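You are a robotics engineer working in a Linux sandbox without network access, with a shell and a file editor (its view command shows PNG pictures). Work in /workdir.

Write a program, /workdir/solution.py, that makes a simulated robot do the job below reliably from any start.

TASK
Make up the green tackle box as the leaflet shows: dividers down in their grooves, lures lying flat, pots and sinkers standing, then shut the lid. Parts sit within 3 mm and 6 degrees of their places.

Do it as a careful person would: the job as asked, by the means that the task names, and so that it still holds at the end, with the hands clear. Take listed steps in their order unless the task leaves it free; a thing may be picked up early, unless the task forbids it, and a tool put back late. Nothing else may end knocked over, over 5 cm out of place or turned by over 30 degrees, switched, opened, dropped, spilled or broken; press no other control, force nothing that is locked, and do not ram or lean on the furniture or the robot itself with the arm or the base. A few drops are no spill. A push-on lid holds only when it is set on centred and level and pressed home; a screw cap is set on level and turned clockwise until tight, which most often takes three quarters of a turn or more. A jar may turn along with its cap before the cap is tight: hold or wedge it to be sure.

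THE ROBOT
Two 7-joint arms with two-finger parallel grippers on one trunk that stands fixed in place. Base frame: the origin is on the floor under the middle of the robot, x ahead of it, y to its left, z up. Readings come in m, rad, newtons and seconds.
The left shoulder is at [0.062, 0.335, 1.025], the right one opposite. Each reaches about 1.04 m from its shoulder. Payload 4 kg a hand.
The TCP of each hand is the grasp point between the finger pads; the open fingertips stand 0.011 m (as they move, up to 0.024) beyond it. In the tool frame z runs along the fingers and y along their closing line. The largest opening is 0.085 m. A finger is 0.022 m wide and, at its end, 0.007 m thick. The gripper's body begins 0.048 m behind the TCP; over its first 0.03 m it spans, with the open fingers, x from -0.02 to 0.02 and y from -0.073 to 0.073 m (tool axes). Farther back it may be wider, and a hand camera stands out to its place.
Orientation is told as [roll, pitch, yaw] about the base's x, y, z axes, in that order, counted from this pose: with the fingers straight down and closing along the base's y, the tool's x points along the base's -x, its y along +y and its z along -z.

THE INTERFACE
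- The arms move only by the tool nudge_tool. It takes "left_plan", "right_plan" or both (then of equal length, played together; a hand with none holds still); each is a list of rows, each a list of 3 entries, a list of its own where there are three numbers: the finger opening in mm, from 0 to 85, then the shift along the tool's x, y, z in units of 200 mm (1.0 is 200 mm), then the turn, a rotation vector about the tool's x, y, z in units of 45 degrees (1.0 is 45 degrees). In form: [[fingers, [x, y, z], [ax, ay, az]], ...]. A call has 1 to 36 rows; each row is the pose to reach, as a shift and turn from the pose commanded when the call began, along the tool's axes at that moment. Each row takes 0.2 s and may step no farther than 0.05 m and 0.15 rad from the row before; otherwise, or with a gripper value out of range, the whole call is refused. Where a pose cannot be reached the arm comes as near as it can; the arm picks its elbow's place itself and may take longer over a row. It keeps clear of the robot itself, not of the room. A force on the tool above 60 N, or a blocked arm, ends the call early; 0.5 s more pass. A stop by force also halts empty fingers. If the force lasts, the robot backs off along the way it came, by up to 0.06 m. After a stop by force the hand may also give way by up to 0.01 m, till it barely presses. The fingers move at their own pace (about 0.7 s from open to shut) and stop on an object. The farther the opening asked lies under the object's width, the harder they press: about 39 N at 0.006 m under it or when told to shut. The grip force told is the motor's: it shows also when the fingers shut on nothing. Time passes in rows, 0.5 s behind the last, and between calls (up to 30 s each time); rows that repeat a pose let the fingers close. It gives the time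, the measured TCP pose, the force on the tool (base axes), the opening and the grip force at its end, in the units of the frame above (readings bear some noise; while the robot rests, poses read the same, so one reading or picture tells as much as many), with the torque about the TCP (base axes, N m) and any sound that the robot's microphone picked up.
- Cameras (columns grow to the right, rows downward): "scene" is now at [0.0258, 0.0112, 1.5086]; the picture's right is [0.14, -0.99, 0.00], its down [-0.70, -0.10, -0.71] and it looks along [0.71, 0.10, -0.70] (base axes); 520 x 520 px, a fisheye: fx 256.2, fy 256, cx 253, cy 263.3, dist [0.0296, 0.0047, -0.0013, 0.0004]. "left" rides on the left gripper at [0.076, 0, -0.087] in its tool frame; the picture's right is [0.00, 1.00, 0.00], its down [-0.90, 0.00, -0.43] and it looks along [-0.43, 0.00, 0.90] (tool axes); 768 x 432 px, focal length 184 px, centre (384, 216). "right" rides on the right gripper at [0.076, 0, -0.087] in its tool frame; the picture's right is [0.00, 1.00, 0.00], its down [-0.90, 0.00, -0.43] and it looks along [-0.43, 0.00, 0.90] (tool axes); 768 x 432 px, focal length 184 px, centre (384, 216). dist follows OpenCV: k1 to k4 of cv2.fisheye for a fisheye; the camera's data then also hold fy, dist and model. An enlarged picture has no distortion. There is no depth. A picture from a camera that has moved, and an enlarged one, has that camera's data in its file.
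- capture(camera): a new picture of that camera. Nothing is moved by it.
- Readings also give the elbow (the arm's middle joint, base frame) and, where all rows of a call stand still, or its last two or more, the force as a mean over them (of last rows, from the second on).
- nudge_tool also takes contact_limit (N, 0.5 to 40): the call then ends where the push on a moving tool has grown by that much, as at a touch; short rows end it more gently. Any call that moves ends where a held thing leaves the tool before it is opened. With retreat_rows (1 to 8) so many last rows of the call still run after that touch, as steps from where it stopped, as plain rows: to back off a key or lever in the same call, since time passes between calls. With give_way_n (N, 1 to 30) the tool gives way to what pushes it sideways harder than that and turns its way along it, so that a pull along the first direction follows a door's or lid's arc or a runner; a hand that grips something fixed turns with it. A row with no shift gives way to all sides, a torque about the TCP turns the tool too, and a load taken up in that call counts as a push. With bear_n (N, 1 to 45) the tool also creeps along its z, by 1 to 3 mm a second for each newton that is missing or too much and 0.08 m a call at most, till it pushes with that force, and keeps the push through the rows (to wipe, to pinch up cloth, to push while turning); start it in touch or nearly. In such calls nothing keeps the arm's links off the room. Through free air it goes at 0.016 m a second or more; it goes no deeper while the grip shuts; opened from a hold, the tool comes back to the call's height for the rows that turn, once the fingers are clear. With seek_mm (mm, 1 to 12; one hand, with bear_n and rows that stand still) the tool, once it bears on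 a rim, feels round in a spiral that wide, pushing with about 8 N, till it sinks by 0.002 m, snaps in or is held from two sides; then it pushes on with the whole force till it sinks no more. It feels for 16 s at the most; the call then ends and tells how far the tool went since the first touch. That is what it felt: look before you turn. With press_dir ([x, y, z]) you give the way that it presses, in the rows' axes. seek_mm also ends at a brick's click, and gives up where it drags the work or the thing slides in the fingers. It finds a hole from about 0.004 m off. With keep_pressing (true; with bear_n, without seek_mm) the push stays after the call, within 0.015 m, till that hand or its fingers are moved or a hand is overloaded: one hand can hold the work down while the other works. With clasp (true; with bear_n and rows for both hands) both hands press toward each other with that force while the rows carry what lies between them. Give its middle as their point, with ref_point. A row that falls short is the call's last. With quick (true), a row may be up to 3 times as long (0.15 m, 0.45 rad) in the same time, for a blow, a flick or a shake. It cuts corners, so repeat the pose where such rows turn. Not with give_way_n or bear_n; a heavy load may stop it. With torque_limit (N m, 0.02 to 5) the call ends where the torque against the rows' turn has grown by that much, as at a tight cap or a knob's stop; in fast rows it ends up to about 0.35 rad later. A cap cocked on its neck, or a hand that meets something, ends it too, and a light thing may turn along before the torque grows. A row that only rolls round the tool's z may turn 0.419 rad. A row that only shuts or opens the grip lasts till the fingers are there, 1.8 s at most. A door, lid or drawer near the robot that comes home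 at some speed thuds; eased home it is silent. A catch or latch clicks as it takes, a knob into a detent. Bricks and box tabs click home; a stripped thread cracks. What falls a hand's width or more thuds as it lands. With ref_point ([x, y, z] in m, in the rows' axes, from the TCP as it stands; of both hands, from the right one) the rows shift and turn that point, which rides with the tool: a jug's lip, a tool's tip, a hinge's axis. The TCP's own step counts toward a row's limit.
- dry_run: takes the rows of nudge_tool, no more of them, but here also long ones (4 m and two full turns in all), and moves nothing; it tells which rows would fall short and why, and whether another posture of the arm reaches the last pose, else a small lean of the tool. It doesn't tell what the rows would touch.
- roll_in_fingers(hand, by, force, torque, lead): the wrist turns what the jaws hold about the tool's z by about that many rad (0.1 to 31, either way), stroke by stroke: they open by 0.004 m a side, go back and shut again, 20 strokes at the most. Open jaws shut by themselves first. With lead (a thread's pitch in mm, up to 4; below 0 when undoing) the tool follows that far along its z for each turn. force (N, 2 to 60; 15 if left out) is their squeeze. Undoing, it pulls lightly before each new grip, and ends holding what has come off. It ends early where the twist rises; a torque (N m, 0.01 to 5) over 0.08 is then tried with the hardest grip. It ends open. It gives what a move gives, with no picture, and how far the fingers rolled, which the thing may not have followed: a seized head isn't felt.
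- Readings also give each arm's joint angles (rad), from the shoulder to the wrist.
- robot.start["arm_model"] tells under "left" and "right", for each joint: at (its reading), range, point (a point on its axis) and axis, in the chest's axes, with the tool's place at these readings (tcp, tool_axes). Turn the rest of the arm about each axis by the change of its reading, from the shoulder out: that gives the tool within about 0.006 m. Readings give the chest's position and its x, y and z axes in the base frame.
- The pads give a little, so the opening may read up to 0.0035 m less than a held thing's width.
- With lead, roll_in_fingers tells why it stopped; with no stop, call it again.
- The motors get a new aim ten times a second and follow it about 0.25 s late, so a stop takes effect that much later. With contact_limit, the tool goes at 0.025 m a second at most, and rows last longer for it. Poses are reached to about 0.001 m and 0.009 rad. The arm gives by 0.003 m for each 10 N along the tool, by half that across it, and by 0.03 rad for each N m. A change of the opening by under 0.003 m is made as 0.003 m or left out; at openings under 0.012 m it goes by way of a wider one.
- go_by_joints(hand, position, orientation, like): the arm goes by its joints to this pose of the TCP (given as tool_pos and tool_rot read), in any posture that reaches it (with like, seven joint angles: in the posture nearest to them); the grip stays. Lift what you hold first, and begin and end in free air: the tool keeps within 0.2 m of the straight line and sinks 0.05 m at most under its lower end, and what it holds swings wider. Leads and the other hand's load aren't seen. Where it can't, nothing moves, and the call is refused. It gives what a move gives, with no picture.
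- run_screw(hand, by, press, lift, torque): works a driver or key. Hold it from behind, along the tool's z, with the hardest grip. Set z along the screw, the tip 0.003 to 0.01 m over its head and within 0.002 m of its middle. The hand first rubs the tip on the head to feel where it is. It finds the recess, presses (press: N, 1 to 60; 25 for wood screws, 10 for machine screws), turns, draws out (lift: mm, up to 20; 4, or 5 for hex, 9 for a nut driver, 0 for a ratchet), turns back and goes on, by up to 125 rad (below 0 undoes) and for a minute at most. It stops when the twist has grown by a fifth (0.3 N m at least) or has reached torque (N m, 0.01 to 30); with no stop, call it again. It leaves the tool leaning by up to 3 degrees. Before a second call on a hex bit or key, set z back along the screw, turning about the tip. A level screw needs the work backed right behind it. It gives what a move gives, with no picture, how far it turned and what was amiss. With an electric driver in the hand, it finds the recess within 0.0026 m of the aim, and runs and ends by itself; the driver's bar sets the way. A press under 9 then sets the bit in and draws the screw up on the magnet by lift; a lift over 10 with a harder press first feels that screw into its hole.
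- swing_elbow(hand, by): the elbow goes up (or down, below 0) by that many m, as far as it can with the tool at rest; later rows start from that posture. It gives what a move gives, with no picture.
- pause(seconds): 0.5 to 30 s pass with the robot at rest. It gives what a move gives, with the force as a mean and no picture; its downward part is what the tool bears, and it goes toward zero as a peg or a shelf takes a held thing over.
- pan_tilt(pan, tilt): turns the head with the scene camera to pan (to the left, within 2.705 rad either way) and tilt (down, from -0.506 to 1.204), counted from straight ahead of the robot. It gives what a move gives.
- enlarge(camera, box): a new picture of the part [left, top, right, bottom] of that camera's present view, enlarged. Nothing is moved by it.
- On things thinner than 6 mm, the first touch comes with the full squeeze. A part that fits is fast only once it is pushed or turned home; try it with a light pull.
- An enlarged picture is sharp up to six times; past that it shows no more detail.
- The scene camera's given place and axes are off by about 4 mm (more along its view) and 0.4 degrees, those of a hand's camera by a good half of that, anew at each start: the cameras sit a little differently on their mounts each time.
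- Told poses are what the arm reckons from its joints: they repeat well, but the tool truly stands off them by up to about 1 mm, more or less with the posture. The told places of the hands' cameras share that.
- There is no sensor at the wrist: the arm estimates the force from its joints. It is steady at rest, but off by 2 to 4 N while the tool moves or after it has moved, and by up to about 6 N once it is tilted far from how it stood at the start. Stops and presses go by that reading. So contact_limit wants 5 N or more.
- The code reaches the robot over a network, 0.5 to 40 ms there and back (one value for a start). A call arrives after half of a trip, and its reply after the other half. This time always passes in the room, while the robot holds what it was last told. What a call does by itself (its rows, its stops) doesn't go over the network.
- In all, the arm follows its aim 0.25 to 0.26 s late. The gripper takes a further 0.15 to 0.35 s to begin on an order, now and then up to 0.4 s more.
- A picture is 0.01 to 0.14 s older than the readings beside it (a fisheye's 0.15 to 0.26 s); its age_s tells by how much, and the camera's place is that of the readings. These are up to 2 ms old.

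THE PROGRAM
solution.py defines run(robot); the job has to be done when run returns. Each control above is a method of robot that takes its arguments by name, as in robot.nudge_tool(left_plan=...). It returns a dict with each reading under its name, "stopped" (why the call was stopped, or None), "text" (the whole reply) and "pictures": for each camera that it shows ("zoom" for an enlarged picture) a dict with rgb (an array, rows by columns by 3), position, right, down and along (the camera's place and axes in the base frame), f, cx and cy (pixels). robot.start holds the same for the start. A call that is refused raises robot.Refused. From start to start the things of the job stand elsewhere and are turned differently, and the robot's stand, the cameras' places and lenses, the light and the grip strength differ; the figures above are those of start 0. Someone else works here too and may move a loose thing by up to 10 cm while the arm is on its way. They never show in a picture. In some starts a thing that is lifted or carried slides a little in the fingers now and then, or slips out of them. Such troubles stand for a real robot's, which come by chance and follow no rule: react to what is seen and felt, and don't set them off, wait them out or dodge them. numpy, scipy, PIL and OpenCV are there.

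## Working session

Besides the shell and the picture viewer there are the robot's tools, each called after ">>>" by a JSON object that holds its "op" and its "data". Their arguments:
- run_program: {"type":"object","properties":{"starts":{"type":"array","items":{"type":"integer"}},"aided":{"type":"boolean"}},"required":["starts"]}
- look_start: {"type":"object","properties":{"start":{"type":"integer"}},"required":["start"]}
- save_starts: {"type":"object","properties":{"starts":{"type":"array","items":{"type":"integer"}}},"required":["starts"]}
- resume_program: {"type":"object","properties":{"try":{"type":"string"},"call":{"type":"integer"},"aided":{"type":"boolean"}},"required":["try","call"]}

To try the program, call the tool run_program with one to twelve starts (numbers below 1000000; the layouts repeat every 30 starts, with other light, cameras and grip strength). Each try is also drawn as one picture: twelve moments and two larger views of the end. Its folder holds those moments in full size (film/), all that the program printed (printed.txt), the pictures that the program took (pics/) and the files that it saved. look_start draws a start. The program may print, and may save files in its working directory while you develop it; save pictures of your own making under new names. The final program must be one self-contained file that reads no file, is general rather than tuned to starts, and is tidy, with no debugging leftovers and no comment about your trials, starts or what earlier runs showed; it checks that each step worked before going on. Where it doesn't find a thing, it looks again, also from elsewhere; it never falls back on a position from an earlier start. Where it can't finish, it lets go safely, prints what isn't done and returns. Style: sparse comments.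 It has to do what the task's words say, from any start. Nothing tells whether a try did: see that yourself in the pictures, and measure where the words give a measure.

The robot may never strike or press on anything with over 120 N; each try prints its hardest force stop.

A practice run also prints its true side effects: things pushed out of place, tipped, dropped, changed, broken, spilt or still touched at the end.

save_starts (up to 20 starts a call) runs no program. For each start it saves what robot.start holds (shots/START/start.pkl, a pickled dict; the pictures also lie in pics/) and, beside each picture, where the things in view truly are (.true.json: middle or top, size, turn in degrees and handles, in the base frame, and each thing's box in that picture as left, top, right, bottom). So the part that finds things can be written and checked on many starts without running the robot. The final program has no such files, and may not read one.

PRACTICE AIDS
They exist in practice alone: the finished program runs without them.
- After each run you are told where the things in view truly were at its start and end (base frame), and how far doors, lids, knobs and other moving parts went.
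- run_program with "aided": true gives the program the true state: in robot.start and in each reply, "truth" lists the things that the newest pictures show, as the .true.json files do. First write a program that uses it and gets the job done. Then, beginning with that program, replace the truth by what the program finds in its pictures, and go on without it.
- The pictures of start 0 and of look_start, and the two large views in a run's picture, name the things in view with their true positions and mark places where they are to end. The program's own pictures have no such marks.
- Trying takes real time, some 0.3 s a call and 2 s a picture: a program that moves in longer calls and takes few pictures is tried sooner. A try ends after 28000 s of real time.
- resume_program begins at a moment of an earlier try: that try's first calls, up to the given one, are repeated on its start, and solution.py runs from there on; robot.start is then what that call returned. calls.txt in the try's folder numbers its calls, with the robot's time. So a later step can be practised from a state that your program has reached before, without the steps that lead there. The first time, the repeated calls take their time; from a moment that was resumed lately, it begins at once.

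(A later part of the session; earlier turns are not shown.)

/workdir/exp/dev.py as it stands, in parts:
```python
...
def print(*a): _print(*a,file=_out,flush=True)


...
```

>>> {"op": "run_program", "data": {"starts": [312,313,314,315,316,317,318,319,320,321,322,323], "aided": false}}

```text
start 312: the program ran to its end; ended at 1573 s after 1058 calls; force stops 0; side effects: none; picture: runs/076_start312/film.png
truly, at the start (base frame, m): green tackle box middle [0.54, 0.03, 0.757], turned 179.0 degrees; box divider middle [0.512, 0.385, 0.761], turned -96.0 degrees; box divider middle [0.509, 0.351, 0.761], turned -96.0 degrees; box divider middle [0.505, 0.317, 0.761], turned -96.0 degrees; box divider middle [0.501, 0.283, 0.761], turned -96.0 degrees; box divider middle [0.497, 0.25, 0.761], turned -96.0 degrees; box divider middle [0.493, 0.216, 0.761], turned -96.0 degrees; green minnow lure middle [0.706, 0.242, 0.748], turned 138.0 degrees; white popper lure middle [0.603, 0.371, 0.748], turned 130.0 degrees; orange crank lure middle [0.626, 0.268, 0.748], turned -168.0 degrees; yellow shot pot middle [0.711, 0.114, 0.753], turned 154.0 degrees; blue swivel pot middle [0.501, -0.24, 0.753], turned -140.0 degrees; red bead pot middle [0.712, -0.101, 0.753], turned -3.0 degrees; bell sinker middle [0.505, -0.141, 0.753], turned -26.0 degrees; bell sinker middle [0.61, -0.111, 0.753], turned -112.0 degrees; bell sinker middle [0.651, -0.323, 0.753], turned 154.0 degrees
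truly, at the end (base frame, m): green tackle box middle [0.54, 0.03, 0.757], turned 179.0 degrees; box divider middle [0.589, 0.059, 0.759], turned 179.0 degrees; box divider middle [0.637, 0.059, 0.759], turned 179.0 degrees; box divider middle [0.444, 0.002, 0.759], turned -1.0 degrees; box divider middle [0.564, 0.0, 0.759], turned -1.0 degrees; box divider middle [0.468, 0.001, 0.759], turned -1.0 degrees; box divider middle [0.516, 0.06, 0.759], turned 179.0 degrees; green minnow lure middle [0.611, 0.001, 0.752], turned 179.0 degrees; white popper lure middle [0.469, 0.061, 0.752], turned 179.0 degrees; orange crank lure middle [0.551, 0.06, 0.752], turned 179.0 degrees; yellow shot pot middle [0.539, 0.002, 0.757], turned 137.0 degrees; blue swivel pot middle [0.492, 0.001, 0.757], turned -124.0 degrees; red bead pot middle [0.613, 0.059, 0.757], turned -126.0 degrees; bell sinker middle [0.457, 0.0, 0.757], turned 109.0 degrees; bell sinker middle [0.432, 0.004, 0.757], turned -104.0 degrees; bell sinker middle [0.649, 0.059, 0.757], turned -13.0 degrees
Looking again: stopped in row 2 (left hand): the held thing left the tool; the commanded pose is now the measured one
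Looking again: stopped in row 4 (left hand): the held thing left the tool; the commanded pose is now the measured one
Looking again: stopped in row 4 (right hand): the held thing left the tool; the commanded pose is now the measured one
Looking again: stopped in row 3 (right hand): the held thing left the tool; the commanded pose is now the measured one
Looking again: stopped (right hand): the held thing left the tool; the commanded pose is now the measured one
Looking again: stopped (right hand): the held thing left the tool; the commanded pose is now the measured one
Looking again: stopped in row 4 (right hand): the held thing left the tool; the commanded pose is now the measured one
Looking again: stopped (right hand): the held thing left the tool; the commanded pose is now the measured one
Looking again: no free way for the arm
The tackle box is made up and shut.

start 313: the program ran to its end; ended at 1162 s after 816 calls; force stops 0; side effects: none; picture: runs/076_start313/film.png
truly, at the start (base frame, m): green tackle box middle [0.52, 0.037, 0.757], turned -24.0 degrees; box divider middle [0.419, 0.411, 0.761], turned -83.0 degrees; box divider middle [0.423, 0.377, 0.761], turned -83.0 degrees; box divider middle [0.427, 0.343, 0.761], turned -83.0 degrees; box divider middle [0.432, 0.31, 0.761], turned -83.0 degrees; box divider middle [0.436, 0.276, 0.761], turned -83.0 degrees; box divider middle [0.44, 0.242, 0.761], turned -83.0 degrees; green minnow lure middle [0.698, 0.194, 0.748], turned -3.0 degrees; white popper lure middle [0.613, 0.259, 0.748], turned -179.0 degrees; orange crank lure middle [0.625, 0.422, 0.748], turned 44.0 degrees; yellow shot pot middle [0.688, -0.343, 0.753], turned -124.0 degrees; blue swivel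 pot middle [0.544, -0.214, 0.753], turned 46.0 degrees; red bead pot middle [0.67, -0.124, 0.753], turned 88.0 degrees; bell sinker middle [0.615, -0.098, 0.753], turned 24.0 degrees; bell sinker middle [0.775, -0.161, 0.753], turned 50.0 degrees; bell sinker middle [0.794, -0.036, 0.753], turned -109.0 degrees
truly, at the end (base frame, m): green tackle box middle [0.519, 0.038, 0.757], turned -24.0 degrees; box divider middle [0.597, 0.036, 0.759], turned 156.0 degrees; box divider middle [0.618, 0.026, 0.759], turned 156.0 degrees; box divider middle [0.419, 0.05, 0.759], turned 156.0 degrees; box divider middle [0.529, 0.001, 0.759], turned 156.0 degrees; box divider middle [0.509, 0.075, 0.759], turned 156.0 degrees; box divider middle [0.463, 0.031, 0.759], turned -24.0 degrees; green minnow lure middle [0.466, 0.093, 0.752], turned -26.0 degrees; white popper lure middle [0.573, -0.019, 0.752], turned 155.0 degrees; orange crank lure middle [0.497, 0.015, 0.752], turned -25.0 degrees; yellow shot pot middle [0.531, 0.064, 0.757], turned -115.0 degrees; blue swivel pot middle [0.575, 0.045, 0.757], turned 47.0 degrees; red bead pot middle [0.442, 0.041, 0.757], turned 92.0 degrees; bell sinker middle [0.408, 0.056, 0.757], turned 100.0 degrees; bell sinker middle [0.608, 0.029, 0.757], turned 66.0 degrees; bell sinker middle [0.63, 0.02, 0.757], turned 151.0 degrees
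Looking again: stopped (left hand): the held thing left the tool; the commanded pose is now the measured one
Looking again: stopped (left hand): the held thing left the tool; the commanded pose is now the measured one
Looking again: stopped in row 4 (left hand): the held thing left the tool; the commanded pose is now the measured one
Looking again: stopped in row 4 (right hand): the held thing left the tool; the commanded pose is now the measured one
The tackle box is made up and shut.

start 314: the program ran to its end; ended at 1049 s after 751 calls; force stops 0; side effects: none; picture: runs/076_start314/film.png
truly, at the start (base frame, m): green tackle box middle [0.54, 0.082, 0.757], turned -88.0 degrees; box divider middle [0.409, 0.446, 0.761], turned -100.0 degrees; box divider middle [0.403, 0.412, 0.761], turned -100.0 degrees; box divider middle [0.397, 0.379, 0.761], turned -100.0 degrees; box divider middle [0.392, 0.345, 0.761], turned -100.0 degrees; box divider middle [0.386, 0.312, 0.761], turned -100.0 degrees; box divider middle [0.38, 0.278, 0.761], turned -100.0 degrees; green minnow lure middle [0.547, 0.412, 0.748], turned -94.0 degrees; white popper lure middle [0.582, 0.277, 0.748], turned -40.0 degrees; orange crank lure middle [0.644, 0.449, 0.748], turned 114.0 degrees; yellow shot pot middle [0.681, 0.084, 0.753], turned -87.0 degrees; blue swivel pot middle [0.358, -0.085, 0.753], turned 47.0 degrees; red bead pot middle [0.429, -0.109, 0.753], turned 65.0 degrees; bell sinker middle [0.344, -0.221, 0.753], turned -138.0 degrees; bell sinker middle [0.431, 0.112, 0.753], turned 139.0 degrees; bell sinker middle [0.639, -0.117, 0.753], turned -139.0 degrees
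truly, at the end (base frame, m): green tackle box middle [0.539, 0.082, 0.757], turned -88.0 degrees; box divider middle [0.568, 0.107, 0.759], turned 92.0 degrees; box divider middle [0.57, 0.011, 0.759], turned 92.0 degrees; box divider middle [0.571, -0.013, 0.759], turned 92.0 degrees; box divider middle [0.508, 0.129, 0.759], turned -88.0 degrees; box divider middle [0.511, 0.057, 0.759], turned -88.0 degrees; box divider middle [0.507, 0.177, 0.759], turned -88.0 degrees; green minnow lure middle [0.566, 0.155, 0.752], turned 91.0 degrees; white popper lure middle [0.511, 0.009, 0.752], turned 90.0 degrees; orange crank lure middle [0.508, 0.093, 0.752], turned 92.0 degrees; yellow shot pot middle [0.568, 0.083, 0.757], turned 10.0 degrees; blue swivel pot middle [0.57, 0.035, 0.757], turned 19.0 degrees; red bead pot middle [0.507, 0.153, 0.757], turned 59.0 degrees; bell sinker middle [0.506, 0.19, 0.757], turned 104.0 degrees; bell sinker middle [0.571, -0.026, 0.757], turned 136.0 degrees; bell sinker middle [0.571, -0.001, 0.757], turned -144.0 degrees
Looking again: stopped in row 3 (left hand): the held thing left the tool; the commanded pose is now the measured one
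Looking again: the blue swivel pot isn't where it was
The tackle box is made up and shut.

start 315: the program ran to its end; ended at 1125 s after 806 calls; force stops 0; side effects: none; picture: runs/076_start315/film.png
truly, at the start (base frame, m): green tackle box middle [0.36, -0.029, 0.757], turned -178.0 degrees; box divider middle [0.404, 0.365, 0.761], turned -111.0 degrees; box divider middle [0.391, 0.333, 0.761], turned -111.0 degrees; box divider middle [0.379, 0.301, 0.761], turned -111.0 degrees; box divider middle [0.367, 0.27, 0.761], turned -111.0 degrees; box divider middle [0.354, 0.238, 0.761], turned -111.0 degrees; box divider middle [0.342, 0.206, 0.761], turned -111.0 degrees; green minnow lure middle [0.421, 0.087, 0.748], turned -18.0 degrees; white popper lure middle [0.569, 0.33, 0.748], turned -84.0 degrees; orange crank lure middle [0.333, 0.131, 0.748], turned 1.0 degrees; yellow shot pot middle [0.437, -0.175, 0.753], turned 136.0 degrees; blue swivel pot middle [0.557, -0.225, 0.753], turned -63.0 degrees; red bead pot middle [0.507, -0.319, 0.753], turned 84.0 degrees; bell sinker middle [0.267, 0.172, 0.753], turned -153.0 degrees; bell sinker middle [0.513, -0.183, 0.753], turned 91.0 degrees; bell sinker middle [0.442, -0.285, 0.753], turned 94.0 degrees
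truly, at the end (base frame, m): green tackle box middle [0.36, -0.029, 0.757], turned -178.0 degrees; box divider middle [0.385, -0.057, 0.759], turned 2.0 degrees; box divider middle [0.29, -0.061, 0.759], turned 2.0 degrees; box divider middle [0.335, 0.0, 0.759], turned -178.0 degrees; box divider middle [0.407, 0.002, 0.759], turned -178.0 degrees; box divider middle [0.265, -0.062, 0.759], turned 2.0 degrees; box divider middle [0.455, 0.004, 0.759], turned -178.0 degrees; green minnow lure middle [0.434, -0.056, 0.752], turned 2.0 degrees; white popper lure middle [0.288, -0.003, 0.752], turned 2.0 degrees; orange crank lure middle [0.372, 0.001, 0.752], turned 1.0 degrees; yellow shot pot middle [0.362, -0.058, 0.757], turned -104.0 degrees; blue swivel pot middle [0.313, -0.06, 0.757], turned -21.0 degrees; red bead pot middle [0.431, 0.003, 0.757], turned 116.0 degrees; bell sinker middle [0.254, -0.063, 0.757], turned -97.0 degrees; bell sinker middle [0.277, -0.061, 0.757], turned 148.0 degrees; bell sinker middle [0.467, 0.004, 0.757], turned 124.0 degrees
Looking again: stopped in row 3 (left hand): the held thing left the tool; the commanded pose is now the measured one
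Looking again: stopped in row 1 (left hand): the held thing left the tool; the commanded pose is now the measured one
Looking again: the divider isn't where it was
Looking again: no free way for the arm
Looking again: no free way for the arm
Looking again: no free way for the arm
Looking again: stopped (right hand): the held thing left the tool; the commanded pose is now the measured one
The tackle box is made up and shut.

start 316: the program ran to its end; ended at 838 s after 639 calls; force stops 0; side effects: none; picture: runs/076_start316/film.png
truly, at the start (base frame, m): green tackle box middle [0.567, -0.003, 0.757], turned 146.0 degrees; box divider middle [0.378, 0.274, 0.761], turned -95.0 degrees; box divider middle [0.375, 0.241, 0.761], turned -95.0 degrees; box divider middle [0.372, 0.207, 0.761], turned -95.0 degrees; box divider middle [0.369, 0.173, 0.761], turned -95.0 degrees; box divider middle [0.366, 0.139, 0.761], turned -95.0 degrees; box divider middle [0.362, 0.105, 0.761], turned -95.0 degrees; green minnow lure middle [0.496, 0.267, 0.748], turned -143.0 degrees; white popper lure middle [0.639, 0.41, 0.748], turned -63.0 degrees; orange crank lure middle [0.497, 0.43, 0.748], turned 80.0 degrees; yellow shot pot middle [0.385, -0.127, 0.753], turned 76.0 degrees; blue swivel pot middle [0.366, -0.061, 0.753], turned 109.0 degrees; red bead pot middle [0.517, -0.169, 0.753], turned 167.0 degrees; bell sinker middle [0.394, -0.227, 0.753], turned -46.0 degrees; bell sinker middle [0.54, -0.401, 0.753], turned 157.0 degrees; bell sinker middle [0.658, -0.322, 0.753], turned -119.0 degrees
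truly, at the end (base frame, m): green tackle box middle [0.566, -0.002, 0.757], turned 146.0 degrees; box divider middle [0.662, -0.031, 0.759], turned 146.0 degrees; box divider middle [0.562, 0.036, 0.759], turned -34.0 degrees; box divider middle [0.622, -0.004, 0.759], turned -34.0 degrees; box divider middle [0.469, 0.026, 0.759], turned -34.0 degrees; box divider middle [0.489, 0.013, 0.759], turned -34.0 degrees; box divider middle [0.569, -0.04, 0.759], turned -34.0 degrees; green minnow lure middle [0.61, -0.066, 0.752], turned 146.0 degrees; white popper lure middle [0.522, 0.062, 0.752], turned -35.0 degrees; orange crank lure middle [0.592, 0.016, 0.752], turned 146.0 degrees; yellow shot pot middle [0.55, -0.027, 0.757], turned 133.0 degrees; blue swivel pot middle [0.509, 0.0, 0.757], turned 0.0 degrees; red bead pot middle [0.643, -0.018, 0.757], turned -149.0 degrees; bell sinker middle [0.459, 0.034, 0.757], turned -23.0 degrees; bell sinker middle [0.479, 0.02, 0.757], turned -157.0 degrees; bell sinker middle [0.672, -0.037, 0.757], turned -156.0 degrees
The tackle box is made up and shut.

start 317: the program ran to its end; ended at 1617 s after 1067 calls; force stops 0; side effects: none; picture: runs/076_start317/film.png
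truly, at the start (base frame, m): green tackle box middle [0.551, 0.071, 0.757], turned -170.0 degrees; box divider middle [0.491, 0.506, 0.761], turned -78.0 degrees; box divider middle [0.498, 0.473, 0.761], turned -78.0 degrees; box divider middle [0.505, 0.44, 0.761], turned -78.0 degrees; box divider middle [0.513, 0.407, 0.761], turned -78.0 degrees; box divider middle [0.52, 0.374, 0.761], turned -78.0 degrees; box divider middle [0.527, 0.34, 0.761], turned -78.0 degrees; green minnow lure middle [0.553, 0.253, 0.748], turned -148.0 degrees; white popper lure middle [0.713, 0.225, 0.748], turned -96.0 degrees; orange crank lure middle [0.421, 0.203, 0.748], turned -155.0 degrees; yellow shot pot middle [0.619, -0.184, 0.753], turned 64.0 degrees; blue swivel pot middle [0.537, -0.358, 0.753], turned -134.0 degrees; red bead pot middle [0.619, -0.276, 0.753], turned -161.0 degrees; bell sinker middle [0.738, -0.009, 0.753], turned 157.0 degrees; bell sinker middle [0.6, -0.093, 0.753], turned -171.0 degrees; bell sinker middle [0.827, -0.126, 0.753], turned -70.0 degrees
truly, at the end (base frame, m): green tackle box middle [0.551, 0.072, 0.757], turned -171.0 degrees; box divider middle [0.594, 0.109, 0.759], turned -171.0 degrees; box divider middle [0.461, 0.028, 0.759], turned 9.0 degrees; box divider middle [0.58, 0.047, 0.759], turned 10.0 degrees; box divider middle [0.485, 0.031, 0.759], turned 9.0 degrees; box divider middle [0.641, 0.117, 0.759], turned -171.0 degrees; box divider middle [0.523, 0.098, 0.759], turned -171.0 degrees; green minnow lure middle [0.627, 0.055, 0.752], turned -170.0 degrees; white popper lure middle [0.475, 0.09, 0.752], turned 9.0 degrees; orange crank lure middle [0.557, 0.104, 0.752], turned -171.0 degrees; yellow shot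 pot middle [0.556, 0.044, 0.757], turned 103.0 degrees; blue swivel pot middle [0.509, 0.035, 0.757], turned -156.0 degrees; red bead pot middle [0.617, 0.113, 0.757], turned -124.0 degrees; bell sinker middle [0.473, 0.029, 0.757], turned 74.0 degrees; bell sinker middle [0.653, 0.119, 0.757], turned -70.0 degrees; bell sinker middle [0.449, 0.026, 0.757], turned 20.0 degrees
Looking again: stopped (left hand): the held thing left the tool; the commanded pose is now the measured one
Looking again: stopped (right hand): the held thing left the tool; the commanded pose is now the measured one
Looking again: stopped (right hand): the held thing left the tool; the commanded pose is now the measured one
Looking again: something is in the fingers' way
The tackle box is made up and shut.

start 318: the program ran to its end; ended at 1551 s after 1188 calls; force stops 0; side effects: none; picture: runs/076_start318/film.png
truly, at the start (base frame, m): green tackle box middle [0.517, -0.047, 0.757], turned -94.0 degrees; box divider middle [0.373, 0.369, 0.761], turned -63.0 degrees; box divider middle [0.389, 0.338, 0.761], turned -63.0 degrees; box divider middle [0.404, 0.308, 0.761], turned -63.0 degrees; box divider middle [0.419, 0.278, 0.761], turned -63.0 degrees; box divider middle [0.434, 0.247, 0.761], turned -63.0 degrees; box divider middle [0.449, 0.217, 0.761], turned -63.0 degrees; green minnow lure middle [0.349, 0.009, 0.748], turned -81.0 degrees; white popper lure middle [0.618, 0.439, 0.748], turned 139.0 degrees; orange crank lure middle [0.353, 0.427, 0.748], turned -176.0 degrees; yellow shot pot middle [0.389, -0.19, 0.753], turned -144.0 degrees; blue swivel pot middle [0.45, -0.369, 0.753], turned -29.0 degrees; red bead pot middle [0.335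, -0.381, 0.753], turned -44.0 degrees; bell sinker middle [0.416, 0.01, 0.753], turned 62.0 degrees; bell sinker middle [0.299, -0.085, 0.753], turned -94.0 degrees; bell sinker middle [0.559, -0.219, 0.753], turned 40.0 degrees
truly, at the end (base frame, m): green tackle box middle [0.517, -0.047, 0.757], turned -94.0 degrees; box divider middle [0.539, -0.144, 0.759], turned 86.0 degrees; box divider middle [0.486, -0.069, 0.759], turned -94.0 degrees; box divider middle [0.491, 0.003, 0.759], turned -94.0 degrees; box divider middle [0.494, 0.051, 0.759], turned -94.0 degrees; box divider middle [0.541, -0.12, 0.759], turned 86.0 degrees; box divider middle [0.548, -0.025, 0.759], turned 86.0 degrees; green minnow lure middle [0.55, 0.023, 0.752], turned -93.0 degrees; white popper lure middle [0.481, -0.116, 0.752], turned -97.0 degrees; orange crank lure middle [0.487, -0.033, 0.752], turned 86.0 degrees; yellow shot pot middle [0.546, -0.049, 0.757], turned -120.0 degrees; blue swivel pot middle [0.543, -0.096, 0.757], turned 21.0 degrees; red bead pot middle [0.492, 0.027, 0.757], turned 25.0 degrees; bell sinker middle [0.495, 0.064, 0.757], turned 5.0 degrees; bell sinker middle [0.538, -0.132, 0.757], turned -162.0 degrees; bell sinker middle [0.538, -0.157, 0.757], turned 52.0 degrees
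Looking again: stopped (left hand): the held thing left the tool; the commanded pose is now the measured one
Looking again: stopped (left hand): the held thing left the tool; the commanded pose is now the measured one
Looking again: stopped (right hand): the held thing left the tool; the commanded pose is now the measured one
The tackle box is made up and shut.

start 319: the program ran to its end; ended at 1381 s after 906 calls; force stops 0; side effects: none; picture: runs/076_start319/film.png
truly, at the start (base frame, m): green tackle box middle [0.639, -0.026, 0.757], turned 76.0 degrees; box divider middle [0.512, 0.347, 0.761], turned -83.0 degrees; box divider middle [0.516, 0.313, 0.761], turned -83.0 degrees; box divider middle [0.52, 0.279, 0.761], turned -83.0 degrees; box divider middle [0.524, 0.246, 0.761], turned -83.0 degrees; box divider middle [0.528, 0.212, 0.761], turned -83.0 degrees; box divider middle [0.532, 0.178, 0.761], turned -83.0 degrees; green minnow lure middle [0.482, -0.006, 0.748], turned 177.0 degrees; white popper lure middle [0.822, -0.041, 0.748], turned 83.0 degrees; orange crank lure middle [0.705, 0.222, 0.748], turned 59.0 degrees; yellow shot pot middle [0.462, -0.141, 0.753], turned -125.0 degrees; blue swivel pot middle [0.797, -0.158, 0.753], turned -156.0 degrees; red bead pot middle [0.522, -0.297, 0.753], turned -31.0 degrees; bell sinker middle [0.63, -0.285, 0.753], turned 152.0 degrees; bell sinker middle [0.746, -0.365, 0.753], turned 77.0 degrees; bell sinker middle [0.452, -0.059, 0.753], turned -75.0 degrees
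truly, at the end (base frame, m): green tackle box middle [0.595, -0.027, 0.757], turned 76.0 degrees; box divider middle [0.56, -0.043, 0.759], turned -104.0 degrees; box divider middle [0.584, 0.051, 0.759], turned -104.0 degrees; box divider middle [0.589, 0.073, 0.759], turned -104.0 degrees; box divider middle [0.612, -0.08, 0.759], turned -104.0 degrees; box divider middle [0.601, -0.127, 0.759], turned -104.0 degrees; box divider middle [0.63, -0.01, 0.759], turned -104.0 degrees; green minnow lure middle [0.55, -0.088, 0.752], turned 77.0 degrees; white popper lure middle [0.641, 0.036, 0.752], turned 77.0 degrees; orange crank lure middle [0.62, -0.046, 0.752], turned -104.0 degrees; yellow shot pot middle [0.568, -0.02, 0.757], turned -71.0 degrees; blue swivel pot middle [0.578, 0.027, 0.757], turned -8.0 degrees; red bead pot middle [0.607, -0.103, 0.757], turned 9.0 degrees; bell sinker middle [0.592, 0.086, 0.757], turned 179.0 degrees; bell sinker middle [0.596, -0.138, 0.757], turned -24.0 degrees; bell sinker middle [0.587, 0.062, 0.757], turned -161.0 degrees
Looking again: stopped (left hand): the held thing left the tool; the commanded pose is now the measured one
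Looking again: stopped (right hand): the held thing left the tool; the commanded pose is now the measured one
Looking again: the blue swivel pot isn't where it was
Looking again: stopped in row 3 (left hand): the held thing left the tool; the commanded pose is now the measured one
Looking again: the sinker isn't where it was
Looking again: stopped (right hand): the held thing left the tool; the commanded pose is now the measured one
The tackle box is made up and shut.

start 320: the program ran to its end; ended at 843 s after 679 calls; force stops 0; side effects: none; picture: runs/076_start320/film.png
truly, at the start (base frame, m): green tackle box middle [0.536, -0.042, 0.757], turned 155.0 degrees; box divider middle [0.485, 0.293, 0.761], turned -94.0 degrees; box divider middle [0.483, 0.259, 0.761], turned -94.0 degrees; box divider middle [0.48, 0.225, 0.761], turned -94.0 degrees; box divider middle [0.478, 0.191, 0.761], turned -94.0 degrees; box divider middle [0.476, 0.157, 0.761], turned -94.0 degrees; box divider middle [0.474, 0.124, 0.761], turned -94.0 degrees; green minnow lure middle [0.694, 0.252, 0.748], turned 160.0 degrees; white popper lure middle [0.6, 0.295, 0.748], turned 65.0 degrees; orange crank lure middle [0.652, 0.405, 0.748], turned 160.0 degrees; yellow shot pot middle [0.617, 0.106, 0.753], turned 0.0 degrees; blue swivel pot middle [0.622, -0.216, 0.753], turned -57.0 degrees; red bead pot middle [0.551, -0.377, 0.753], turned 139.0 degrees; bell sinker middle [0.711, -0.031, 0.753], turned 5.0 degrees; bell sinker middle [0.733, -0.258, 0.753], turned -15.0 degrees; bell sinker middle [0.41, -0.2, 0.753], turned 159.0 degrees
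truly, at the end (base frame, m): green tackle box middle [0.535, -0.043, 0.757], turned 155.0 degrees; box divider middle [0.635, -0.056, 0.759], turned -25.0 degrees; box divider middle [0.526, -0.006, 0.759], turned 155.0 degrees; box divider middle [0.592, -0.036, 0.759], turned 155.0 degrees; box divider middle [0.457, -0.04, 0.759], turned -25.0 degrees; box divider middle [0.436, -0.029, 0.759], turned -25.0 degrees; box divider middle [0.545, -0.079, 0.759], turned -25.0 degrees; green minnow lure middle [0.589, -0.1, 0.752], turned 152.0 degrees; white popper lure middle [0.483, 0.013, 0.752], turned -26.0 degrees; orange crank lure middle [0.559, -0.021, 0.752], turned 155.0 degrees; yellow shot pot middle [0.523, -0.07, 0.757], turned -42.0 degrees; blue swivel pot middle [0.479, -0.049, 0.757], turned 119.0 degrees; red bead pot middle [0.612, -0.046, 0.757], turned 153.0 degrees; bell sinker middle [0.646, -0.062, 0.757], turned -122.0 degrees; bell sinker middle [0.447, -0.034, 0.757], turned -127.0 degrees; bell sinker middle [0.424, -0.024, 0.757], turned -147.0 degrees
Looking again: the fingers didn't get the hold they were after
The tackle box is made up and shut.

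start 321: the program ran to its end; ended at 864 s after 626 calls; force stops 0; side effects: none; picture: runs/076_start321/film.png
truly, at the start (base frame, m): green tackle box middle [0.515, 0.057, 0.757], turned 177.0 degrees; box divider middle [0.491, 0.352, 0.761], turned -112.0 degrees; box divider middle [0.479, 0.321, 0.761], turned -112.0 degrees; box divider middle [0.466, 0.289, 0.761], turned -112.0 degrees; box divider middle [0.454, 0.258, 0.761], turned -112.0 degrees; box divider middle [0.441, 0.226, 0.761], turned -112.0 degrees; box divider middle [0.429, 0.194, 0.761], turned -112.0 degrees; green minnow lure middle [0.334, 0.117, 0.748], turned -78.0 degrees; white popper lure middle [0.335, 0.426, 0.748], turned -45.0 degrees; orange crank lure middle [0.557, 0.199, 0.748], turned -105.0 degrees; yellow shot pot middle [0.604, -0.184, 0.753], turned -55.0 degrees; blue swivel pot middle [0.525, -0.47, 0.753], turned -2.0 degrees; red bead pot middle [0.534, -0.133, 0.753], turned -23.0 degrees; bell sinker middle [0.593, -0.3, 0.753], turned -93.0 degrees; bell sinker middle [0.488, -0.167, 0.753], turned 10.0 degrees; bell sinker middle [0.361, -0.231, 0.753], turned -128.0 degrees
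truly, at the end (base frame, m): green tackle box middle [0.515, 0.056, 0.757], turned 176.0 degrees; box divider middle [0.537, 0.025, 0.759], turned -4.0 degrees; box divider middle [0.441, 0.03, 0.759], turned -4.0 degrees; box divider middle [0.417, 0.032, 0.759], turned -4.0 degrees; box divider middle [0.613, 0.079, 0.759], turned 176.0 degrees; box divider middle [0.565, 0.082, 0.759], turned 177.0 degrees; box divider middle [0.492, 0.087, 0.759], turned 177.0 degrees; green minnow lure middle [0.585, 0.022, 0.752], turned 175.0 degrees; white popper lure middle [0.446, 0.089, 0.752], turned -4.0 degrees; orange crank lure middle [0.528, 0.083, 0.752], turned 177.0 degrees; yellow shot pot middle [0.514, 0.026, 0.757], turned 16.0 degrees; blue swivel pot middle [0.464, 0.029, 0.757], turned 54.0 degrees; red bead pot middle [0.589, 0.081, 0.757], turned -58.0 degrees; bell sinker middle [0.428, 0.033, 0.757], turned -112.0 degrees; bell sinker middle [0.404, 0.033, 0.757], turned -103.0 degrees; bell sinker middle [0.625, 0.078, 0.757], turned 95.0 degrees
The tackle box is made up and shut.

start 322: the program ran to its end; ended at 909 s after 704 calls; force stops 0; side effects: none; picture: runs/076_start322/film.png
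truly, at the start (base frame, m): green tackle box middle [0.572, 0.066, 0.757], turned 76.0 degrees; box divider middle [0.525, 0.41, 0.761], turned -90.0 degrees; box divider middle [0.525, 0.376, 0.761], turned -90.0 degrees; box divider middle [0.525, 0.342, 0.761], turned -90.0 degrees; box divider middle [0.525, 0.308, 0.761], turned -90.0 degrees; box divider middle [0.525, 0.274, 0.761], turned -90.0 degrees; box divider middle [0.525, 0.24, 0.761], turned -90.0 degrees; green minnow lure middle [0.53, 0.49, 0.748], turned -20.0 degrees; white popper lure middle [0.619, 0.321, 0.748], turned -99.0 degrees; orange crank lure middle [0.453, 0.34, 0.748], turned -71.0 degrees; yellow shot pot middle [0.638, -0.305, 0.753], turned 139.0 degrees; blue swivel pot middle [0.569, -0.315, 0.753], turned -2.0 degrees; red bead pot middle [0.652, -0.141, 0.753], turned -65.0 degrees; bell sinker middle [0.508, -0.394, 0.753], turned 40.0 degrees; bell sinker middle [0.449, -0.072, 0.753], turned 99.0 degrees; bell sinker middle [0.497, -0.19, 0.753], turned -103.0 degrees
truly, at the end (base frame, m): green tackle box middle [0.572, 0.065, 0.757], turned 77.0 degrees; box divider middle [0.59, 0.012, 0.759], turned -103.0 degrees; box divider middle [0.565, 0.165, 0.759], turned -104.0 degrees; box divider middle [0.538, 0.049, 0.759], turned -103.0 degrees; box divider middle [0.56, 0.142, 0.759], turned -103.0 degrees; box divider middle [0.579, -0.035, 0.759], turned -103.0 degrees; box divider middle [0.606, 0.082, 0.759], turned -103.0 degrees; green minnow lure middle [0.527, 0.001, 0.752], turned -104.0 degrees; white popper lure middle [0.618, 0.128, 0.752], turned 76.0 degrees; orange crank lure middle [0.598, 0.047, 0.752], turned -103.0 degrees; yellow shot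 pot middle [0.544, 0.072, 0.757], turned 172.0 degrees; blue swivel pot middle [0.555, 0.119, 0.757], turned 49.0 degrees; red bead pot middle [0.585, -0.012, 0.757], turned -45.0 degrees; bell sinker middle [0.568, 0.178, 0.757], turned 22.0 degrees; bell sinker middle [0.577, -0.048, 0.757], turned 63.0 degrees; bell sinker middle [0.562, 0.154, 0.757], turned -94.0 degrees
Looking again: the orange crank isn't where it was
The tackle box is made up and shut.

start 323: the program ran to its end; ended at 865 s after 654 calls; force stops 0; side effects: none; picture: runs/076_start323/film.png
truly, at the start (base frame, m): green tackle box middle [0.457, 0.016, 0.757], turned -76.0 degrees; box divider middle [0.332, 0.356, 0.761], turned -99.0 degrees; box divider middle [0.326, 0.323, 0.761], turned -99.0 degrees; box divider middle [0.321, 0.289, 0.761], turned -99.0 degrees; box divider middle [0.316, 0.256, 0.761], turned -99.0 degrees; box divider middle [0.311, 0.222, 0.761], turned -99.0 degrees; box divider middle [0.306, 0.188, 0.761], turned -99.0 degrees; green minnow lure middle [0.236, 0.253, 0.748], turned -88.0 degrees; white popper lure middle [0.498, 0.206, 0.748], turned 35.0 degrees; orange crank lure middle [0.302, 0.432, 0.748], turned 167.0 degrees; yellow shot pot middle [0.541, -0.251, 0.753], turned -79.0 degrees; blue swivel pot middle [0.28, -0.203, 0.753], turned 143.0 degrees; red bead pot middle [0.368, -0.409, 0.753], turned 146.0 degrees; bell sinker middle [0.334, -0.161, 0.753], turned -132.0 degrees; bell sinker middle [0.341, -0.086, 0.753], turned 32.0 degrees; bell sinker middle [0.485, -0.296, 0.753], turned 117.0 degrees
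truly, at the end (base frame, m): green tackle box middle [0.457, 0.016, 0.757], turned -76.0 degrees; box divider middle [0.508, -0.07, 0.759], turned 105.0 degrees; box divider middle [0.416, 0.055, 0.759], turned -76.0 degrees; box divider middle [0.433, -0.015, 0.759], turned -76.0 degrees; box divider middle [0.404, 0.101, 0.759], turned -75.0 degrees; box divider middle [0.503, -0.047, 0.759], turned 105.0 degrees; box divider middle [0.48, 0.047, 0.759], turned 104.0 degrees; green minnow lure middle [0.467, 0.093, 0.752], turned -75.0 degrees; white popper lure middle [0.446, -0.062, 0.752], turned 104.0 degrees; orange crank lure middle [0.425, 0.019, 0.752], turned -76.0 degrees; yellow shot pot middle [0.485, 0.023, 0.757], turned -21.0 degrees; blue swivel pot middle [0.496, -0.023, 0.757], turned 141.0 degrees; red bead pot middle [0.41, 0.078, 0.757], turned -135.0 degrees; bell sinker middle [0.401, 0.113, 0.757], turned 36.0 degrees; bell sinker middle [0.505, -0.059, 0.757], turned 26.0 degrees; bell sinker middle [0.512, -0.083, 0.757], turned -44.0 degrees
The tackle box is made up and shut.
```

```bash
cd /workdir && cmp solution.py good_076.py && ls runs/076_start312 runs/076_start312/film && grep -n "^LEAFLET" -B2 -A14 solution.py && ls *.py | head -80
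```

```text
runs/076_start312:
calls.txt
film
film.png
pics
printed.txt
solution.py

runs/076_start312/film:
00_0s.png
01_49s.png
02_82s.png
03_142s.png
04_236s.png
05_375s.png
06_520s.png
07_720s.png
08_889s.png
09_1098s.png
10_1289s.png
11_1573s.png
338-
339-# The leaflet: kind, row (+1 at the hinge) and the groove number at the part's middle.
340:LEAFLET = [(DIVIDER, 1, 4), (DIVIDER, 1, 8), (DIVIDER, 1, 9), (DIVIDER, -1, 1), (DIVIDER, -1, 3), (DIVIDER, -1, 6),
341-           (CRANK, -1, 4.5), (POPPER, -1, 8), (MINNOW, 1, 2),
342-           (YELLOW, 1, 5), (BLUE, 1, 7), (RED, -1, 2), (SINKER, 1, 8.5), (SINKER, 1, 9.53), (SINKER, -1, 0.47)]
343-STAGES = (range(6), range(6, 9), range(9, 15))
344-
345-
346-class Thing:
347-    """A part and its pose. It is sure once a hand's camera has seen it there.
348-
349-    A lure may be rolled off its flat (None until that is known), or flipped: not showing its upper side.
350-    """
351-
352-    def __init__(self, kind, T, quality=0.0, sure=False):
353-        self.kind, self.T, self.quality, self.sure = kind, T, quality, sure
354-        self.rolled, self.flipped = None, False
a.py
build.py
cal1.py
cal2.py
cal3.py
dat.py
ed.py
geo.py
good_057.py
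good_068.py
good_074.py
good_076.py
lib0.py
lib1.py
meas1.py
meas2.py
meas3.py
mont.py
pv.py
solution.py
t0.py
t1.py
t10.py
t100.py
t101.py
t102.py
t103.py
t104.py
t105.py
t106.py
t107.py
t108.py
t11.py
t110.py
t111.py
t112.py
t113.py
t114.py
t12.py
t120.py
t121.py
t122.py
t13.py
t14.py
t15.py
t16.py
t17.py
t18.py
t19.py
t2.py
t20.py
t21.py
t22.py
t23.py
t24.py
t25.py
t26.py
t27.py
t28.py
t29.py
t3.py
t30.py
t31.py
t32.py
t33.py
t34.py
t35.py
t36.py
t37.py
t38.py
t39.py
t4.py
t40.py
t41.py
t42.py
t43.py
t44.py
t45.py
t46.py
t47.py
```

View /workdir/runs/076_start312/film.png

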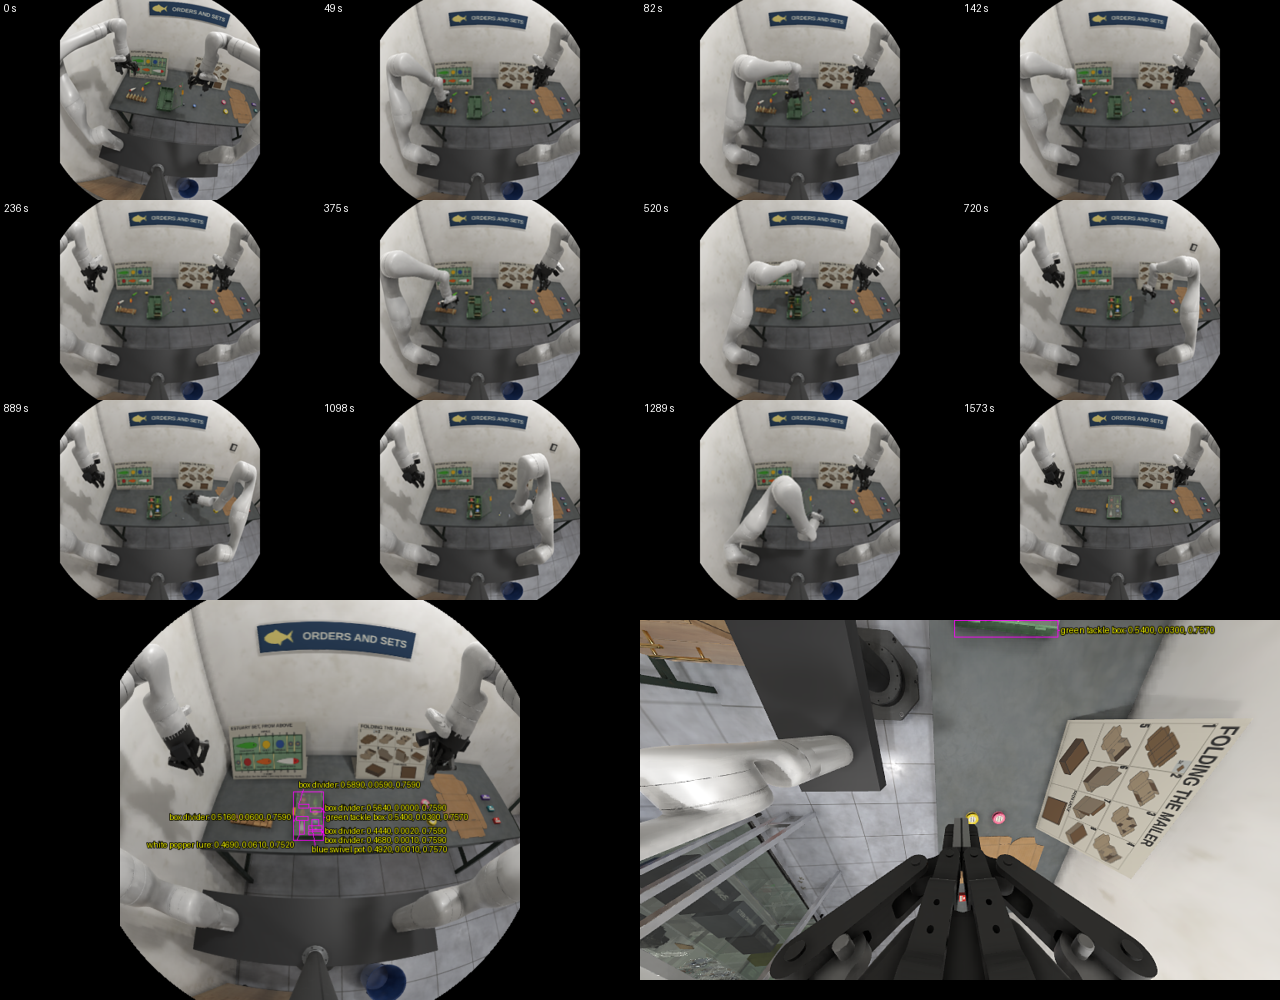

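```bash
cd /workdir && python -c "
import numpy as np
D='''540 30 179 611 1 469 61 551 60 539 2 492 1 613 59 457 0 432 4 649 59
519 38 -24 466 93 573 -19 497 15 531 64 575 45 442 41 408 56 608 29 630 20
539 82 -88 566 155 511 9 508 93 568 83 570 35 507 153 506 190 571 -26 571 -1
360 -29 -178 434 -56 288 -3 372 1 362 -58 313 -60 431 3 254 -63 277 -61 467 4
566 -2 146 610 -66 522 62 592 16 550 -27 509 0 643 -18 459 34 479 20 672 -37
551 72 -171 627 55 475 90 557 104 556 44 509 35 617 113 473 29 653 119 449 26
517 -47 -94 550 23 481 -116 487 -33 546 -49 543 -96 492 27 495 64 538 -132 538 -157
595 -27 76 550 -88 641 36 620 -46 568 -20 578 27 607 -103 592 86 596 -138 587 62
535 -43 155 589 -100 483 13 559 -21 523 -70 479 -49 612 -46 646 -62 447 -34 424 -24
515 56 176 585 22 446 89 528 83 514 26 464 29 589 81 428 33 404 33 625 78
572 65 77 527 1 618 128 598 47 544 72 555 119 585 -12 568 178 577 -48 562 154
457 16 -76 467 93 446 -62 425 19 485 23 496 -23 410 78 401 113 505 -59 512 -83'''
S=np.array([-72,72,-12,0,48,-72,84,108,-108])+29.5j*np.array([1,-1,-1,1,1,-1,1,1,-1])
for i,l in enumerate(D.split('\n')):
 v=np.array(l.split(),float);p=(v[3::2]-v[0]+1j*(v[4::2]-v[1]))*np.exp(-1j*np.radians(v[2]))
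 print(312+i,np.abs(p[:,None]-S).min(1).round(1))
"; grep -il click runs/076_*/calls.txt | wc -l
```

```text
312 [1.8 0.5 1.7 1.6 0.6 0.9 2.5 1.7 1.5]
313 [1.5 0.8 1.3 0.9 0.5 1.  1.1 1.8 1.1]
314 [0.  1.  1.1 0.5 0.2 0.1 1.1 1.7 0.4]
315 [1.  1.4 1.  1.1 0.2 0.1 1.2 0.4 0.3]
316 [1.1 1.1 0.5 0.7 0.8 0.8 1.  1.  0.9]
317 [0.9 0.3 1.6 1.2 0.9 0.8 0.8 1.  0.1]
318 [1.5 1.7 1.4 0.4 0.9 0.6 1.2 2.7 0.9]
319 [2.  0.3 0.8 1.6 0.3 1.3 1.2 1.8 0.5]
320 [1.2 1.4 0.7 0.5 0.5 1.  0.7 0.6 0.7]
321 [0.5 1.6 1.9 1.2 1.4 0.6 1.3 1.6 0.2]
322 [0.5 1.2 0.3 0.8 1.1 0.5 1.2 1.3 0.5]
323 [1.2 1.  1.6 0.6 1.3 1.2 1.4 1.1 1.4]
0
```

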